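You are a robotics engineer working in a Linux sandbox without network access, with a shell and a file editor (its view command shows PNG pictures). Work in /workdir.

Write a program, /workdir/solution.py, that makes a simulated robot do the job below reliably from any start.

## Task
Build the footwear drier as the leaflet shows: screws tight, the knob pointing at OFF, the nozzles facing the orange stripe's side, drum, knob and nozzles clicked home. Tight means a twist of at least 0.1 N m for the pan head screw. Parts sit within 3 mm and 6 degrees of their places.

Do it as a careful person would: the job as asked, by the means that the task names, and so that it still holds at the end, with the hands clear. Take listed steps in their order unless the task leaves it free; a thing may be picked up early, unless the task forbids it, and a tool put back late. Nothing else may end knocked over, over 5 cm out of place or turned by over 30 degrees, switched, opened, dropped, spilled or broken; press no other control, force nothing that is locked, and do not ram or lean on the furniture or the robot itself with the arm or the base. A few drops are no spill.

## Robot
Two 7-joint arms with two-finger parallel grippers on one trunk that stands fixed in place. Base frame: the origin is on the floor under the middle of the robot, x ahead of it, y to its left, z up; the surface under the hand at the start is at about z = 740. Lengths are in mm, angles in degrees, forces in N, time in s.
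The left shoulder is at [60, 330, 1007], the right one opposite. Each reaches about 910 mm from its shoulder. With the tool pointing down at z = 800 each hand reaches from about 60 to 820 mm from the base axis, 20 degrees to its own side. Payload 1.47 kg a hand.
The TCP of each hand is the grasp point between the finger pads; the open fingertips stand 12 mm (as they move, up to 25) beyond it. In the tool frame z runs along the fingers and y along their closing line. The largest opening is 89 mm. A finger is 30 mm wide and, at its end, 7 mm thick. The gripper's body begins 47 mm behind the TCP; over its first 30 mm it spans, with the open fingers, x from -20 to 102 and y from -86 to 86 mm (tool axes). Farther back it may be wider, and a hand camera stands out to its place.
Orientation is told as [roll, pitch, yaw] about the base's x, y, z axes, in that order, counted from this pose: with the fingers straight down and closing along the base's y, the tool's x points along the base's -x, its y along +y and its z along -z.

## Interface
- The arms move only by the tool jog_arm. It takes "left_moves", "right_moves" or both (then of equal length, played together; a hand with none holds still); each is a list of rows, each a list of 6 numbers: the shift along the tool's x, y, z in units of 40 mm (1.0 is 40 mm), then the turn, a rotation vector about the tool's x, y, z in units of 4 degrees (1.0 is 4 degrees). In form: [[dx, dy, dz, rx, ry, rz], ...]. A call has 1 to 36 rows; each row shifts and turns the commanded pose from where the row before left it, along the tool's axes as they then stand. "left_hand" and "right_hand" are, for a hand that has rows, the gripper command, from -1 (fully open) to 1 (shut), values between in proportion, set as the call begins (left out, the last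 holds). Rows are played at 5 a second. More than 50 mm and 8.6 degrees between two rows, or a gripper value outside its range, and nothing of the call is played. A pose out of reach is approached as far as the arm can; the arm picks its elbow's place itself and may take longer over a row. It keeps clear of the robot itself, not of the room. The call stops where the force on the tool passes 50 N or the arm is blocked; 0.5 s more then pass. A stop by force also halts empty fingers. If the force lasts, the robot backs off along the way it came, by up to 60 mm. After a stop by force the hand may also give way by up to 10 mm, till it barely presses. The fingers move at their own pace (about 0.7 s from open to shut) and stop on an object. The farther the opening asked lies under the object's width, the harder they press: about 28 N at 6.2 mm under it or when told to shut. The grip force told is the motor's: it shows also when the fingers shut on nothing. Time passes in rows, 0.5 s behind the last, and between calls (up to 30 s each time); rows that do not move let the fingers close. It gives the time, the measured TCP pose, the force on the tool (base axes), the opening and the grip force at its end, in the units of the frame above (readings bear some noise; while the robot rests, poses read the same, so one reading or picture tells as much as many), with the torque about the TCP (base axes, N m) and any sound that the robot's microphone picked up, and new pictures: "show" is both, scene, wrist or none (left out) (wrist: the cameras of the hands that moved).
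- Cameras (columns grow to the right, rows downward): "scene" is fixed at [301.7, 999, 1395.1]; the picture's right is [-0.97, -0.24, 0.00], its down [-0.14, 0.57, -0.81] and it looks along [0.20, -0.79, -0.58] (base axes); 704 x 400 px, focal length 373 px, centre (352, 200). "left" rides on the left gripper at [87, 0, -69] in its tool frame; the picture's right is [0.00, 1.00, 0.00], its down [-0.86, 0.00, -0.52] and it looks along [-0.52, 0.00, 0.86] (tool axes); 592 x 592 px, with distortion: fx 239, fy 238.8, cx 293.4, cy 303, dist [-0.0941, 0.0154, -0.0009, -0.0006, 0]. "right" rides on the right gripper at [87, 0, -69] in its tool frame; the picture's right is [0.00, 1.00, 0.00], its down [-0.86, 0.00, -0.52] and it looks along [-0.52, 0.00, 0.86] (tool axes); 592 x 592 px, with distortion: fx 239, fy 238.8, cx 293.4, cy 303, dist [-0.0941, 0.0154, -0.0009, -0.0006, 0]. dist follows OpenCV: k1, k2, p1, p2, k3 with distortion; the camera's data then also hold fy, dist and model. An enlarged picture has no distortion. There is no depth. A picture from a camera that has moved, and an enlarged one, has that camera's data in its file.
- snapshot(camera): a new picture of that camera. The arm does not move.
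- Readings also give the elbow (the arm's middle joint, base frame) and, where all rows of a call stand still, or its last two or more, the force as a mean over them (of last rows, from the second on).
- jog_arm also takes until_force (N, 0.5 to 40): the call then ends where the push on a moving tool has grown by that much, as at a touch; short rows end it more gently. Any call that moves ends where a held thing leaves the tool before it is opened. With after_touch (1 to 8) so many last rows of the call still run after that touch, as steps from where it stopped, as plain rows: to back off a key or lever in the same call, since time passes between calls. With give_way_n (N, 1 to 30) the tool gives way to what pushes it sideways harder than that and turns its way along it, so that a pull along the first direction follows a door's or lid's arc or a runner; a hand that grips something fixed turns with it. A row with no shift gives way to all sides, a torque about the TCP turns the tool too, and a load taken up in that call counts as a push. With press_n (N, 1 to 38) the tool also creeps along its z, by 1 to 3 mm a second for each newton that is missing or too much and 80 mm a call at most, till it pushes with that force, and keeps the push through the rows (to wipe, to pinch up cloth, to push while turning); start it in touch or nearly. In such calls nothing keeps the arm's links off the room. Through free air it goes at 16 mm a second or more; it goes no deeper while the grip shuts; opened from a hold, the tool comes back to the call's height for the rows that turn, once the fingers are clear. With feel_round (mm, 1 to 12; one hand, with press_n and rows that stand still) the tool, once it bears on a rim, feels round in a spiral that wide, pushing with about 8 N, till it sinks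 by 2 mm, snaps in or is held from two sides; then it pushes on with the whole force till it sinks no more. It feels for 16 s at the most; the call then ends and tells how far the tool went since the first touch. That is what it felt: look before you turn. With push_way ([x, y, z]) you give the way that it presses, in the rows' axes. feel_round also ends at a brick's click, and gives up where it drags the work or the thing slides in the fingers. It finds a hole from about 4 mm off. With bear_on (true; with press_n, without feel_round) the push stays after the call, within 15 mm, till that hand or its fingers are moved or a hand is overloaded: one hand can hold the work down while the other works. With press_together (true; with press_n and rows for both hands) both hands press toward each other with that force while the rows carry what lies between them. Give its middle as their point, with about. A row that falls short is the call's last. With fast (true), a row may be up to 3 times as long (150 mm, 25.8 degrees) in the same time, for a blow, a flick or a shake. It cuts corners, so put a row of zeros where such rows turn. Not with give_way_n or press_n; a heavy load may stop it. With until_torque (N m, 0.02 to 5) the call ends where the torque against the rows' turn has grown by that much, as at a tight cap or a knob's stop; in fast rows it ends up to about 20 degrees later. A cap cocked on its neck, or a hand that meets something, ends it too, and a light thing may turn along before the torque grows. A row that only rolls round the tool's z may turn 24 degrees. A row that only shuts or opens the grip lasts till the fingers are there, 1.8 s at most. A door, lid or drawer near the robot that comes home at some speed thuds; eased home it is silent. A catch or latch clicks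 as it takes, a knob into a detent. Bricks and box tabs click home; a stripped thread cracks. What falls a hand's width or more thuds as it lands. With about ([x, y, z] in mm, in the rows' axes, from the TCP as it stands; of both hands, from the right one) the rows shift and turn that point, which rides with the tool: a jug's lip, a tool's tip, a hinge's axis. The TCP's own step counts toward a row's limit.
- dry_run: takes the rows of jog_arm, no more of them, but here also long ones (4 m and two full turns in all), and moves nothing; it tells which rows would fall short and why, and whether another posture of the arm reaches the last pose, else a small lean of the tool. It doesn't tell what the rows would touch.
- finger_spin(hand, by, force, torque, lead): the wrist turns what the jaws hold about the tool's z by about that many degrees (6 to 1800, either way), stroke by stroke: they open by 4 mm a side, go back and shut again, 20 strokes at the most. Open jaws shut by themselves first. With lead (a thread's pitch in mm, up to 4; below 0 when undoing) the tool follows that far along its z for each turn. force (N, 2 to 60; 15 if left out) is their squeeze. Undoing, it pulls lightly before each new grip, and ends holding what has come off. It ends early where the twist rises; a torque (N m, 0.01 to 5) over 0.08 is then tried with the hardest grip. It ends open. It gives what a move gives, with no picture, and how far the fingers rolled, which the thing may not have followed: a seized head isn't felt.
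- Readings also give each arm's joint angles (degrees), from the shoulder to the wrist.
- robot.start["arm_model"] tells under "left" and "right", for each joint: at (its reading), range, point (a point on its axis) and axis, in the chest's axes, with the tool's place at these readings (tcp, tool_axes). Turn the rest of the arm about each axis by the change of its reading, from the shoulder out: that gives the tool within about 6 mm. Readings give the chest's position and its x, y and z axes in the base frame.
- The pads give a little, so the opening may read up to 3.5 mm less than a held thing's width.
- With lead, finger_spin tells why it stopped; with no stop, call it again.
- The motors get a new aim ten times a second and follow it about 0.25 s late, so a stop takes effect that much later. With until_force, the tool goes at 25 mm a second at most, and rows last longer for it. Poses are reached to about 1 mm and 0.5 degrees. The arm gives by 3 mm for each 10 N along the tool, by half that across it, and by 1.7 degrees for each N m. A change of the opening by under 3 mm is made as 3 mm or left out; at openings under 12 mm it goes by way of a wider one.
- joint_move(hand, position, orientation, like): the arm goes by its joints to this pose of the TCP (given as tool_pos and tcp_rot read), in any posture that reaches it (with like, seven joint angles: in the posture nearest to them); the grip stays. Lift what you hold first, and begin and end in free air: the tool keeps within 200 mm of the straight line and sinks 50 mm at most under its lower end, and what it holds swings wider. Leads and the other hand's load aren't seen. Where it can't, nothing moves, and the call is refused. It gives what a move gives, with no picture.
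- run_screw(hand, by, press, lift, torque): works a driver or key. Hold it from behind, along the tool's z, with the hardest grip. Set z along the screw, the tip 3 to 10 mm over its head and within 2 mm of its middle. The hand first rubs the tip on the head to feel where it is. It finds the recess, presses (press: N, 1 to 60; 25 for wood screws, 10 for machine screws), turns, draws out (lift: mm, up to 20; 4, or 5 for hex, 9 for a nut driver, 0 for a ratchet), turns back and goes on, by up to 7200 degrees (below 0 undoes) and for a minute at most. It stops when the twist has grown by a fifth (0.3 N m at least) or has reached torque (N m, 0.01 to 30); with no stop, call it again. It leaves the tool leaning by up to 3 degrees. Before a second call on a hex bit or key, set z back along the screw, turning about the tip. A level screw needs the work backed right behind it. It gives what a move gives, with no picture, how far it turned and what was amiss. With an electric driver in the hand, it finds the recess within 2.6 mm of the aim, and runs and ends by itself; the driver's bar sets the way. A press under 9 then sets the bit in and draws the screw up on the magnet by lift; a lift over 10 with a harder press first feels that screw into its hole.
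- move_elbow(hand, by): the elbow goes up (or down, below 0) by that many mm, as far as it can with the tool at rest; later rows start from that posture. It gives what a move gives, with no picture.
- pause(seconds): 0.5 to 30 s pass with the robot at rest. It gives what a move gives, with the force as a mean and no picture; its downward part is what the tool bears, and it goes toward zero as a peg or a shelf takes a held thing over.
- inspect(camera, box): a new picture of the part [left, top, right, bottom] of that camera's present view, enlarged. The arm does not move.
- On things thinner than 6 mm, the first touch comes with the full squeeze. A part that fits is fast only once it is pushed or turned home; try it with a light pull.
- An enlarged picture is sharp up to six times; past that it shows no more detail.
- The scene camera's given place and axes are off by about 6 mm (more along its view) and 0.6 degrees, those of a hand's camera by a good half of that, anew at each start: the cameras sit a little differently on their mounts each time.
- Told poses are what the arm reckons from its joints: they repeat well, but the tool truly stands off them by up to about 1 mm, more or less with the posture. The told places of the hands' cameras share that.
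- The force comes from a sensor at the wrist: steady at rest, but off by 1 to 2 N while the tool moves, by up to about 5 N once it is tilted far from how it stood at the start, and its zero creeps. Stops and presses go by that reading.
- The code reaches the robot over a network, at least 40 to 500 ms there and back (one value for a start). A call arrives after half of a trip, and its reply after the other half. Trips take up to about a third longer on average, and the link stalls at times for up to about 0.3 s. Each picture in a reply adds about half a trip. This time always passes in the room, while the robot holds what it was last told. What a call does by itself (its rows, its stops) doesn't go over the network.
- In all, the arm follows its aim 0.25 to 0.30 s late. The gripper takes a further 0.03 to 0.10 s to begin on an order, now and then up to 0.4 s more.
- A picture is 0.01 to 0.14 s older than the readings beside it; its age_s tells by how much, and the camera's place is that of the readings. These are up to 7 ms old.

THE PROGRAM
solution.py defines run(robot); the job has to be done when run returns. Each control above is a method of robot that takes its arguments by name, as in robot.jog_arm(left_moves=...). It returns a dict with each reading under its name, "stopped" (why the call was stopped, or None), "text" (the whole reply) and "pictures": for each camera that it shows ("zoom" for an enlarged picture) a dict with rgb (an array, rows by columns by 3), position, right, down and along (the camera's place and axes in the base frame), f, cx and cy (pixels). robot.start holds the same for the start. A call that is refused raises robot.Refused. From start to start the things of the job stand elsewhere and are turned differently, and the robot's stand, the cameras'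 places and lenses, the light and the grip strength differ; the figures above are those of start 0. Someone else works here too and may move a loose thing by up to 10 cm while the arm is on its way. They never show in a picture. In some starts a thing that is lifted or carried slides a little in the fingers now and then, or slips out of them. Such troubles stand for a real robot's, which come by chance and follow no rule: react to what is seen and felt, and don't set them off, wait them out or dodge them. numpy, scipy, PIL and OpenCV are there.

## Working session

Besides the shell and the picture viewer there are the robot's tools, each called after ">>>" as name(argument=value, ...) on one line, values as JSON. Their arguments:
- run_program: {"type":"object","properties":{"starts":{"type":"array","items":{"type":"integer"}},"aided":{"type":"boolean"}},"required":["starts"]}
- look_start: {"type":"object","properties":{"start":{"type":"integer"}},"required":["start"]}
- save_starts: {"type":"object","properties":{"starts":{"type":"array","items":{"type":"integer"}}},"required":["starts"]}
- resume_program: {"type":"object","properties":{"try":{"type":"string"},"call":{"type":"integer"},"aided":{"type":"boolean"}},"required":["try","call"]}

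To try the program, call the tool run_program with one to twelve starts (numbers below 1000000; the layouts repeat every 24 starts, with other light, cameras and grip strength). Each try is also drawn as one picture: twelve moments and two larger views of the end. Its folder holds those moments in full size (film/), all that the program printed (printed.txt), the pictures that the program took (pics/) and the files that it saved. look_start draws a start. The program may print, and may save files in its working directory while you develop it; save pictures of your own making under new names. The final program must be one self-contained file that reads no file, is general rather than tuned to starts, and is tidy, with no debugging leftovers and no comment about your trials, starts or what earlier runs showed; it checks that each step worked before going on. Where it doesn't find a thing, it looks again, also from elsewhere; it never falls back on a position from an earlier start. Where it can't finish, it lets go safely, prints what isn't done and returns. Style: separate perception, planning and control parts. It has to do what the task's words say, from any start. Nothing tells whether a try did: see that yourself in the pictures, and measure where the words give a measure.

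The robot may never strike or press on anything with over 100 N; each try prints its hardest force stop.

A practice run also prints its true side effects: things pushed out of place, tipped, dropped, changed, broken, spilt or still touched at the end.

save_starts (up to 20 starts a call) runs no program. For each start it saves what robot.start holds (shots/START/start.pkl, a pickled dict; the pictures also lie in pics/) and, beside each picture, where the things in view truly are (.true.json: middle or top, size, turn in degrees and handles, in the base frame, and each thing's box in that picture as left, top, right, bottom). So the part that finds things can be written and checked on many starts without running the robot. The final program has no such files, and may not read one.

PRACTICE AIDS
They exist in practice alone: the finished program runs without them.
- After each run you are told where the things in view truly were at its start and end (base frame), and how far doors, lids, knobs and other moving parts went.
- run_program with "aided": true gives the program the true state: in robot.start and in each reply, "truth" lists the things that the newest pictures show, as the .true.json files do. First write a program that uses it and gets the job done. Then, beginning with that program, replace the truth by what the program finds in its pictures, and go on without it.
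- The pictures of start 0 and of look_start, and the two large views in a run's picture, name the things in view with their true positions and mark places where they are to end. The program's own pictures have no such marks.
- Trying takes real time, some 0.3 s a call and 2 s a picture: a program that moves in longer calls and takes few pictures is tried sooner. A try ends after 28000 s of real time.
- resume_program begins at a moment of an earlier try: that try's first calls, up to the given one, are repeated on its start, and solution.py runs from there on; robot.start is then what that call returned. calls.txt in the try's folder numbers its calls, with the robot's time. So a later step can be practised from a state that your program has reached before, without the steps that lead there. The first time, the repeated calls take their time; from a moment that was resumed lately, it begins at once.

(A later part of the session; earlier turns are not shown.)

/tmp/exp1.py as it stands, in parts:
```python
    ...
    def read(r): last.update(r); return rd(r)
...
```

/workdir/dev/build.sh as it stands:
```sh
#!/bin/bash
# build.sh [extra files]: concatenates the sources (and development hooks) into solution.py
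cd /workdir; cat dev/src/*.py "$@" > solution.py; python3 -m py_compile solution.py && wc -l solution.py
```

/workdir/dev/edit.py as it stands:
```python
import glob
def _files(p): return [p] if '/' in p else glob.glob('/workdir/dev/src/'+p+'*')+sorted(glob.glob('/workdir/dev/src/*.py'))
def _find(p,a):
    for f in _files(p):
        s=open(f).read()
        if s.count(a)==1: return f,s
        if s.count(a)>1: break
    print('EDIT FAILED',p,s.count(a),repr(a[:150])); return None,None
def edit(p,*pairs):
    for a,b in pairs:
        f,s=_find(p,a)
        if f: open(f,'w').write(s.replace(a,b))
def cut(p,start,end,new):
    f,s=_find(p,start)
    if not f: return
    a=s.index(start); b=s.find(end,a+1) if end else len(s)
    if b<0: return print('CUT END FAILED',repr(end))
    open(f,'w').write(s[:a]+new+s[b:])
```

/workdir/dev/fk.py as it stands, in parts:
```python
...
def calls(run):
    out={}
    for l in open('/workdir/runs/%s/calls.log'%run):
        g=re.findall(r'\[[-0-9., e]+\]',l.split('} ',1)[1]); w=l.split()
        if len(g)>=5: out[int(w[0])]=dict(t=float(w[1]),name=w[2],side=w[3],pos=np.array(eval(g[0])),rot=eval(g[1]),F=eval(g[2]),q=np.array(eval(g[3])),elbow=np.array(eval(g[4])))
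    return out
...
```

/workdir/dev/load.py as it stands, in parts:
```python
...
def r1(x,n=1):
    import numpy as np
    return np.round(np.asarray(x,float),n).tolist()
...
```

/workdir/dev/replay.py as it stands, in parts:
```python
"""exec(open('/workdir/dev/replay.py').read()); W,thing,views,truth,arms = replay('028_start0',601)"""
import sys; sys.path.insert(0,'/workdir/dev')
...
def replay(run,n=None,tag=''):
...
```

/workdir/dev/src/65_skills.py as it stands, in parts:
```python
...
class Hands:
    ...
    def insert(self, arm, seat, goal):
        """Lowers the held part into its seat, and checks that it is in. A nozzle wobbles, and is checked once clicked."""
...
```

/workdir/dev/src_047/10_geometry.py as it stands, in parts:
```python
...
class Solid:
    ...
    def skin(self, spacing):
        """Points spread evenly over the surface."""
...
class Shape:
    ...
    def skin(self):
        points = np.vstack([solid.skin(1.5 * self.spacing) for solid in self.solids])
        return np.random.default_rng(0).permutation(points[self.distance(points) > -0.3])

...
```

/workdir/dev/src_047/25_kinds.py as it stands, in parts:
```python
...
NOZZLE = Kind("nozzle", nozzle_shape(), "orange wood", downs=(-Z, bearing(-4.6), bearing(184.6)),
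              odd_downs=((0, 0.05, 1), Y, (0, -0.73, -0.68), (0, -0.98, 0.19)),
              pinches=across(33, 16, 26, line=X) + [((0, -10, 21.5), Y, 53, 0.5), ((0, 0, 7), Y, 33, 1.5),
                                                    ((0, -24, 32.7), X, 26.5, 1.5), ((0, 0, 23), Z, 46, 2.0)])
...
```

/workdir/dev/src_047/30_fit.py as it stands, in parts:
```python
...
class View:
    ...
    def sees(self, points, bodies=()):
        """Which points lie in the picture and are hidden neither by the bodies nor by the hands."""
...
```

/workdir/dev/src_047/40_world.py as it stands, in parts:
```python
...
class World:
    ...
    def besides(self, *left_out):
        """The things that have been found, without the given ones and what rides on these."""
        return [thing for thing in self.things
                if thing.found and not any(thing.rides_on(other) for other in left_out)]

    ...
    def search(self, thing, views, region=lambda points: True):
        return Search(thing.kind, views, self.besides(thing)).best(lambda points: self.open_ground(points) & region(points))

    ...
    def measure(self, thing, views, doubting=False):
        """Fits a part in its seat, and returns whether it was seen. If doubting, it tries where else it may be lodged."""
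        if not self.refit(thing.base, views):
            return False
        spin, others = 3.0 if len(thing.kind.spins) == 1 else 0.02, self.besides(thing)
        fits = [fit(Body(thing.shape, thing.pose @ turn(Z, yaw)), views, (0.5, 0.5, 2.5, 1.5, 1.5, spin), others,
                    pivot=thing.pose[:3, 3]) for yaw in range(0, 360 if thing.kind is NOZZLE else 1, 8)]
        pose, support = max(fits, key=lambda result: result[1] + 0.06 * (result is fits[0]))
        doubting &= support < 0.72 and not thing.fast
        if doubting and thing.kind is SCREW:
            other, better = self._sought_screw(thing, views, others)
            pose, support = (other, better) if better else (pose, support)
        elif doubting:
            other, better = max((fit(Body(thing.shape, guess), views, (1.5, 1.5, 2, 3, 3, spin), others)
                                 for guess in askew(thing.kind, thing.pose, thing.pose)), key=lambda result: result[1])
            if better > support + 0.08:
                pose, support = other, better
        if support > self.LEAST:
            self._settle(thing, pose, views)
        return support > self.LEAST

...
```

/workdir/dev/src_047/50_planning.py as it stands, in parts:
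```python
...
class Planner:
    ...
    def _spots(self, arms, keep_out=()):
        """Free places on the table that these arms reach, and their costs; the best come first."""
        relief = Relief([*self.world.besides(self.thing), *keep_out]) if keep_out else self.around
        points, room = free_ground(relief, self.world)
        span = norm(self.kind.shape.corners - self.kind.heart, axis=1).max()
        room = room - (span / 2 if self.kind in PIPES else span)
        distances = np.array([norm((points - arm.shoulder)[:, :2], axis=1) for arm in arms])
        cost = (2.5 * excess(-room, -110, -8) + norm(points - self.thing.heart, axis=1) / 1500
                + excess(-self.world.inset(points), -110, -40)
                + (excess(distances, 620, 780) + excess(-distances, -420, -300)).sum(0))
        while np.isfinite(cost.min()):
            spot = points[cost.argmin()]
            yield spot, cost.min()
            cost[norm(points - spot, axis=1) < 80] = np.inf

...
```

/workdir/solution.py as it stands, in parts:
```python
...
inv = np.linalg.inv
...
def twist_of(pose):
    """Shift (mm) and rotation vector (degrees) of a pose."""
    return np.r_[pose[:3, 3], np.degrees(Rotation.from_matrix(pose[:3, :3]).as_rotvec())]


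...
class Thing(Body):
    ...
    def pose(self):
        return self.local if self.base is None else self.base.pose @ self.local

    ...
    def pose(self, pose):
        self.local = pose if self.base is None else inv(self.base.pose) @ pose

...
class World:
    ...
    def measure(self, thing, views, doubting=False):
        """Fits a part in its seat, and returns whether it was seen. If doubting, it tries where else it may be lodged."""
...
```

```bash
cd /workdir; python3 - <<'E'
import sys; sys.path.insert(0,'/workdir/dev')
from edit import *
edit('40',("""        spin, others = 3.0 if len(thing.kind.spins) == 1 else 0.02, self.besides(thing)
        fits =""","""        spin, others = 3.0 if len(thing.kind.spins) == 1 else 0.02, self.besides(thing)
        if thing.kind is NOZZLE and max(view.sees(thing.skin()[:100], others).mean() for view in views) < 0.75:
            return False                        # too little of it shows to tell which way it faces
        fits ="""))
E
python3 - <<'E'
import glob,re,numpy as np
for f in sorted(glob.glob('/workdir/runs/03*/log.txt')):
    L=open(f).read().splitlines()
    for i,l in enumerate(L):
        if 'TROUBLE' in l and ('slipped' in l or 'left the tool' in l):
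            n=int(l.split('#')[1].split()[0]); g=[x for x in L[:i] if 'GRASP' in x][-1]; name=re.search(r'GRASP (.*?) [lr] c',g).group(1)
            try: c=[x for x in open(f.replace('log.txt','calls.log')) if x.startswith('%d '%n)][0]; p=eval(re.search(r'\} (\[.*?\])',c).group(1))
            except Exception: p=None
            nx=[x for x in L[i:i+400] if re.search(r'locate %s (0\.[5-9])'%name,x)]
            q=eval(re.search(r'at (\[.*?\])',nx[0]).group(1)) if nx else None
            print(f.split('/')[3],name,'hand',p and np.round(p).tolist(),'found',q,'d',p and q and np.round(np.subtract(q,p)[:2]).tolist(), '|', re.search(r'(\[.*\])',g).group(1))
E
```

```text
031_start11 screwdriver hand [543.0, 360.0, 999.0] found [512.0, 258.0, 764.0] d [-31.0, -102.0] | [457.0, 600.0, 931.0]->[563.0, 303.0, 995.0]
031_start11 pod hand [470.0, 325.0, 875.0] found [446.0, 338.0, 752.0] d [-24.0, 13.0] | [390.0, 399.0, 778.0]->[603.0, 206.0, 835.0]
031_start11 nozzle hand [559.0, -9.0, 826.0] found [559.0, -27.0, 764.0] d [-0.0, -18.0] | [575.0, -46.0, 778.0]->[506.0, 139.0, 927.0]
031_start11 nozzle hand [548.0, 21.0, 849.0] found [541.0, 1.0, 777.0] d [-8.0, -20.0] | [566.0, -25.0, 778.0]->[504.0, 139.0, 926.0]
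031_start2 heater hand [496.0, 84.0, 899.0] found [501.0, 95.0, 751.0] d [5.0, 11.0] | [495.0, 78.0, 783.0]->[608.0, 294.0, 790.0]
031_start6 motor hand [502.0, 772.0, 859.0] found [500.0, 785.0, 751.0] d [-2.0, 13.0] | [500.0, 780.0, 775.0]->[523.0, 189.0, 783.0]
031_start6 motor hand [523.0, 189.0, 806.0] found [956.0, 449.0, 868.0] d [433.0, 260.0] | [500.0, 785.0, 775.0]->[522.0, 190.0, 783.0]
031_start7 motor hand [520.0, 242.0, 857.0] found [497.0, 202.0, 758.0] d [-23.0, -40.0] | [490.0, 206.0, 775.0]->[630.0, 355.0, 783.0]
031_start7 short pipe hand [555.0, 182.0, 909.0] found [601.0, 99.0, 753.0] d [46.0, -83.0] | [545.0, -60.0, 823.0]->[565.0, 411.0, 880.0]
031_start7 short pipe hand [565.0, 118.0, 836.0] found [596.0, 103.0, 753.0] d [31.0, -16.0] | [577.0, 122.0, 774.0]->[547.0, 265.0, 881.0]
031_start7 nozzle hand [552.0, 153.0, 906.0] found [567.0, 198.0, 756.0] d [16.0, 45.0] | [541.0, -73.0, 777.0]->[565.0, 412.0, 926.0]
031_start7 nozzle hand [554.0, 188.0, 959.0] found [675.0, -142.0, 756.0] d [121.0, -330.0] | [551.0, 98.0, 777.0]->[565.0, 411.0, 926.0]
032_start10 timer hand [540.0, 42.0, 857.0] found [533.0, 5.0, 759.0] d [-8.0, -36.0] | [504.0, -245.0, 780.0]->[561.0, 219.0, 789.0]
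032_start10 screw hand [648.0, 557.0, 776.0] found [644.0, 562.0, 745.0] d [-4.0, 5.0] | [490.0, 611.0, 768.0]->[647.0, 555.0, 768.0]
032_start10 long pipe hand [682.0, 6.0, 954.0] found [694.0, -48.0, 820.0] d [12.0, -54.0] | [751.0, -187.0, 893.0]->[638.0, 131.0, 940.0]
032_start13 nozzle hand [509.0, -108.0, 809.0] found [409.0, -43.0, 756.0] d [-100.0, 65.0] | [516.0, -108.0, 776.0]->[500.0, -109.0, 771.0]
032_start14 filter hand [516.0, 776.0, 869.0] found [500.0, 806.0, 761.0] d [-16.0, 30.0] | [499.0, 47.0, 774.0]->[662.0, 257.0, 782.0]
032_start14 filter hand [517.0, 777.0, 873.0] found [482.0, 842.0, 744.0] d [-35.0, 65.0] | [516.0, 776.0, 774.0]->[655.0, 260.0, 782.0]
032_start15 heater hand [541.0, 692.0, 972.0] found [554.0, 599.0, 751.0] d [13.0, -93.0] | [541.0, 280.0, 778.0]->[540.0, 744.0, 778.0]
032_start17 timer hand [506.0, 106.0, 827.0] found [436.0, -87.0, 759.0] d [-70.0, -192.0] | [512.0, 267.0, 781.0]->[506.0, 106.0, 788.0]
032_start17 screw hand [607.0, 374.0, 802.0] found [598.0, 362.0, 745.0] d [-9.0, -12.0] | [637.0, 491.0, 768.0]->[563.0, 198.0, 828.0]
032_start19 heater hand [457.0, 4.0, 866.0] found [449.0, 26.0, 751.0] d [-8.0, 22.0] | [361.0, -180.0, 785.0]->[594.0, 265.0, 792.0]
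032_start19 heater hand [592.0, 261.0, 861.0] found [594.0, 261.0, 768.0] d [2.0, -0.0] | [580.0, 696.0, 784.0]->[593.0, 261.0, 792.0]
032_start19 plate hand [542.0, 206.0, 836.0] found [586.0, 204.0, 806.0] d [44.0, -2.0] | [649.0, 601.0, 771.0]->[540.0, 208.0, 823.0]
034_start14 screw hand [552.0, 171.0, 813.0] found [564.0, 225.0, 745.0] d [12.0, 54.0] | [577.0, 387.0, 768.0]->[516.0, -140.0, 768.0]
034_start14 screw hand [550.0, 69.0, 830.0] found [561.0, 100.0, 745.0] d [12.0, 31.0] | [507.0, -173.0, 768.0]->[564.0, 162.0, 829.0]
034_start14 pod hand [634.0, 270.0, 885.0] found [557.0, 203.0, 811.0] d [-77.0, -67.0] | [436.0, 532.0, 778.0]->[639.0, 262.0, 836.0]
034_start14 nozzle hand [552.0, -59.0, 842.0] found [616.0, -103.0, 763.0] d [64.0, -44.0] | [677.0, -240.0, 771.0]->[551.0, -59.0, 771.0]
034_start15 heater hand [600.0, -147.0, 829.0] found [604.0, -148.0, 760.0] d [4.0, -1.0] | [601.0, -146.0, 784.0]->[554.0, 174.0, 792.0]
034_start15 screwdriver hand [506.0, 584.0, 1021.0] found [508.0, 584.0, 896.0] d [2.0, 0.0] | [509.0, 586.0, 931.0]->[543.0, 140.0, 994.0]
034_start15 screwdriver hand [506.0, 585.0, 1021.0] found [507.0, 583.0, 896.0] d [1.0, -2.0] | [508.0, 585.0, 931.0]->[543.0, 138.0, 994.0]
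034_start15 knob hand [553.0, 369.0, 871.0] found [565.0, 391.0, 749.0] d [12.0, 22.0] | [542.0, 400.0, 766.0]->[610.0, 223.0, 827.0]
034_start15 nozzle hand [557.0, -240.0, 805.0] found [569.0, -239.0, 756.0] d [12.0, 1.0] | [558.0, -288.0, 776.0]->[549.0, -48.0, 771.0]
034_start15 nozzle hand [531.0, -0.0, 860.0] found [443.0, -1.0, 764.0] d [-88.0, -1.0] | [545.0, -74.0, 786.0]->[499.0, 174.0, 992.0]
034_start19 screw hand [457.0, 518.0, 948.0] found [466.0, 451.0, 745.0] d [9.0, -67.0] | [456.0, 515.0, 781.0]->[584.0, 650.0, 768.0]
034_start19 screw hand [572.0, 641.0, 938.0] found [504.0, 729.0, 745.0] d [-68.0, 88.0] | [568.0, 684.0, 768.0]->[611.0, 287.0, 828.0]
034_start19 screwdriver hand [473.0, 574.0, 1020.0] found [473.0, 572.0, 896.0] d [-0.0, -2.0] | [474.0, 577.0, 931.0]->[578.0, 93.0, 994.0]
034_start20 short pipe hand [557.0, 27.0, 917.0] found [551.0, -3.0, 790.0] d [-6.0, -30.0] | [540.0, -48.0, 823.0]->[611.0, 276.0, 879.0]
034_start21 motor hand [551.0, 184.0, 822.0] found [551.0, 185.0, 759.0] d [0.0, 1.0] | [589.0, 346.0, 776.0]->[551.0, 184.0, 783.0]
034_start21 screw hand [570.0, 583.0, 955.0] found [532.0, 663.0, 745.0] d [-38.0, 80.0] | [565.0, 653.0, 768.0]->[575.0, 300.0, 829.0]
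034_start21 nozzle hand [509.0, -83.0, 838.0] found [433.0, -50.0, 763.0] d [-76.0, 33.0] | [466.0, -172.0, 777.0]->[607.0, 110.0, 926.0]
035_start11 drum hand [466.0, 697.0, 984.0] found [498.0, 750.0, 749.0] d [32.0, 53.0] | [456.0, 756.0, 767.0]->[555.0, 204.0, 800.0]
035_start11 screwdriver hand [494.0, 359.0, 990.0] found [557.0, 311.0, 812.0] d [62.0, -48.0] | [451.0, 604.0, 931.0]->[540.0, 110.0, 993.0]
035_start17 screw hand [608.0, 507.0, 824.0] found [587.0, 539.0, 745.0] d [-21.0, 32.0] | [501.0, 547.0, 767.0]->[633.0, 499.0, 767.0]
035_start2 screwdriver hand [481.0, 642.0, 1021.0] found [483.0, 638.0, 893.0] d [2.0, -4.0] | [483.0, 640.0, 931.0]->[621.0, 246.0, 994.0]
035_start2 nozzle hand [471.0, -74.0, 800.0] found [475.0, -87.0, 756.0] d [4.0, -13.0] | [470.0, -71.0, 778.0]->[533.0, 417.0, 971.0]
035_start2 nozzle hand [512.0, -124.0, 826.0] found [519.0, -150.0, 756.0] d [6.0, -26.0] | [520.0, -168.0, 771.0]->[510.0, -112.0, 772.0]
035_start22 screwdriver hand [482.0, 444.0, 1024.0] found [474.0, 541.0, 816.0] d [-8.0, 97.0] | [456.0, 592.0, 931.0]->[537.0, 106.0, 994.0]
035_start22 nozzle hand [561.0, -68.0, 841.0] found [551.0, -144.0, 764.0] d [-10.0, -76.0] | [584.0, -137.0, 778.0]->[494.0, 141.0, 927.0]
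035_start23 screw hand [603.0, 470.0, 823.0] found [608.0, 494.0, 745.0] d [5.0, 24.0] | [447.0, 270.0, 768.0]->[664.0, 547.0, 768.0]
035_start7 drum hand [549.0, 455.0, 888.0] found [557.0, 434.0, 748.0] d [8.0, -21.0] | [561.0, 261.0, 765.0]->[526.0, 806.0, 765.0]
035_start7 heater hand [616.0, -60.0, 834.0] found [617.0, -54.0, 760.0] d [0.0, 6.0] | [618.0, -58.0, 784.0]->[620.0, 410.0, 792.0]
035_start7 timer hand [580.0, 197.0, 858.0] found [585.0, 169.0, 759.0] d [5.0, -28.0] | [584.0, 135.0, 781.0]->[569.0, 356.0, 788.0]
```

```bash
cd /workdir; sed -i 's/excess(-self.world.inset(points), -110, -40)/excess(-self.world.inset(points), -160, -40)/' dev/src/50_planning.py; for r in runs/047_start*; do python3 - $r <<'E'
import sys,re
L=[l.split() for l in open(sys.argv[1]+'/calls.txt')]
s=''.join({'jog_arm':'j','inspect':'i','snapshot':'S','pause':'','move_elbow':'e','joint_move':'J','run_screw':'R'}.get(l[3],'?') for l in L)
print(sys.argv[1][-3:], 'R',s.count('R'), s[-170:])
E
done
```

```text
218 R 7 jjjjjjjjjjSijjSijjjjjjjjSijjjjjjjjSijjjjjjSijjjjjjjjjjjjjjjjSijjjeSijjjjjjSijjjjjjjjjjjjjjjjjSijeSijjjjjjjjeSijjjjjjjSijjjjjjSijjjjjjjjjjjjjjjSijjjjSiijjSiiiiiiiiiijejSij
222 R 7 jjjjSijjjjjjjjjjjjjjjjSijejjjSijjjjjjeSijjjjjjjSijjjjjSijjjjjjjjjjjjjjjjjSijjSiijjjSiiiiiiiiiijSijSiiiiiiiiiijjSiijjjSijjjjjjjjjjSijejSijjjjjjjjjSijjjSiijjjSiiiiiiiiiijje
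223 R 6 iiiiiiijjSiijjjSijjSijeSjSjSjSjSjjSjjeSjSjSjSjSijeSijjjSijjjSijjjSjSjSjjjSjeSjSjjjeSjeSjSjjjeSjSijeSijeSijjjjjjSijjjjjjjjjjSijjjjjjjjSijjjjjjjjjSijjjSiijjSiiiiiiiiiijSije
224 R 7 jSjSjjjSjSjSjjSjSjjSjSjjjjSijSijSiiiiiiiiiijSiijSijSijjeSjSjjSjjSjSjSjjjjjjeSjSjSjSjjjSijSijeSjSjeSjSjeSjjJjjSjjeSjeSjejJjjSjeSjejjSijSijeSjSjjSjSjjSjSjjSjjSjSjSjjjSijSij
225 R 6 jjjjejjjjjjjSijjSijjjjjeSijjjjjjjjSijjjjjSijjjjjjjjjjjjjjjSijjjSijjjjjeSijjjjjjjjjjjjjeSijjjjjjSijjjjjjjjjjeejJjjSijjjjjjjSijjjjjjjjjjjjjjjSijjjjSiijjSiiiiiiiiiijjSijjSij
226 R 8 jjSijjjjjjjjjjjjjjjSijjSijjjjjjSijjjjjjjSijjjjjSijjjjjjjjjjjjjjjSijjjSijjjjjjeSijjjjjjjjjjjjjjjjjjSijjjjSijjjjjeSijjjjjjjjjSijjjjjSijjjjjjjjjjjjjjjjjSijjSiijjSiiiiiiiiiij
227 R 6 jjSijjjjjSijjjjjSijjjjjjjjjjjjjjjjjSijSijjjjjSijjjjjjjjjjjjjjjjSijjSijjjjjjjSijjjjjjjjjjjjjjjSijjjSijjjjjjjjSijjjjjjjjjeSijjjjjjSijjjjjjjjjejJjjjjjjjjSijSiijSiiiiiiiiiije
228 R 6 jjjjjjjjjjjjjjSijSijjjjjjSijjjjjjjjjjjjjjjjjSijjjSijjjjjjSijjjjjjjSijjjjjSijjjjjjjjjjjjjjjjSijjjjSijjjjjjjeSijjjjjjjjjjjjeSijjjjjSijjjjjjjjjjjjjjjjSijjSiijjjSiiiiiiiiiijj
229 R 6 jjjeSijjjjjjSijjjjjjjSijjjjjSijjjjjjjjjjjjjjjSijjjSijjjjjSijjjjjjjjjjjjjjjjjSijjSijjjjjSijjjjjjjjjjeSijjjjjjSijjjjjjjeSijjjjjSijjjjjjjjjejJjjjjjjjjjjjSijSiijSiiiiiiiiiije
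230 R 7 ejSijjjjjjjSijjjjjjjejSijjjjjSijjjjjjjjjjjjjjjjSijjjjjSijjjjjeSijjjjjjjjjjjjjjjjjSijjjjjjSijjjjjSijjjjjjjjjjSijjjjjSijjjjjjjSijjjjjSijjjjjjjjjjjjjjjSijjjSiijjSiiiiiiiiiij
231 R 8 jejSiijjjjjjjjjjjSijjSijjjjjjSijjjjjjjjSijjjjjSijjjjjjjjjjjjjjjjSijjSijjjjjjSijjjjjjjjjjjjjjjSijjSijjjjjjSijjjjjjjjjejjSijjjjjSijjjjjjjjjjjjjjjjSijjSiijjSiiiiiiiiiijjSijj
232 R 9 jjjjjSijjjjjjjjjSijjjjjjeSijjjjjjjjejSijjjjjSijjjjjjjjjjjjjjjjjSijjSijjjjjjjeSijjjjjjjjjjjjjjjjjSijjSijjjjjjeSijjjjjjjjjjjjSijjjjjSijjjjjjjjjjjjjjjjjSijjSiijjSiiiiiiiiiij
```

```bash
cd /workdir; dev/build.sh; grep -c "development hook" solution.py; awk 'length>125' solution.py | wc -l; cp solution.py /tmp/sol_048.py; cp -r dev/src dev/src_048; diff /tmp/sol_047.py /tmp/sol_048.py; cat > /tmp/chk.py <<'E'
exec(open('/workdir/dev/replay.py').read())
for f in ['032_start15/d/1522','035_start6/d/0896','035_start2/d/1214','034_start19/d/1294']:
    W,t,views,truth,arms=replay('/workdir/runs/'+f+'_measure.pkl'); p=t.pose.copy()
    print(f,W.measure(t,views,doubting=True),r1(twist_of(inv(p)@t.pose)))
E
python3 /tmp/chk.py
```

```text
3140 solution.py
0
0
1621a1622,1623
>         if thing.kind is NOZZLE and max(view.sees(thing.skin()[:100], others).mean() for view in views) < 0.75:
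>             return False                        # too little of it shows to tell which way it faces
1910c1912
<                 + excess(-self.world.inset(points), -110, -40)
---
>                 + excess(-self.world.inset(points), -160, -40)
032_start15/d/1522 False [0.9, 1.0, -0.1, -0.3, 0.2, 0.0]
035_start6/d/0896 False [-0.3, 0.7, 0.4, -0.2, -0.0, 0.0]
035_start2/d/1214 True [0.5, 1.1, -0.4, -1.0, 1.4, -0.6]
034_start19/d/1294 True [-0.7, -0.2, 0.7, 0.3, -0.2, 0.5]
```

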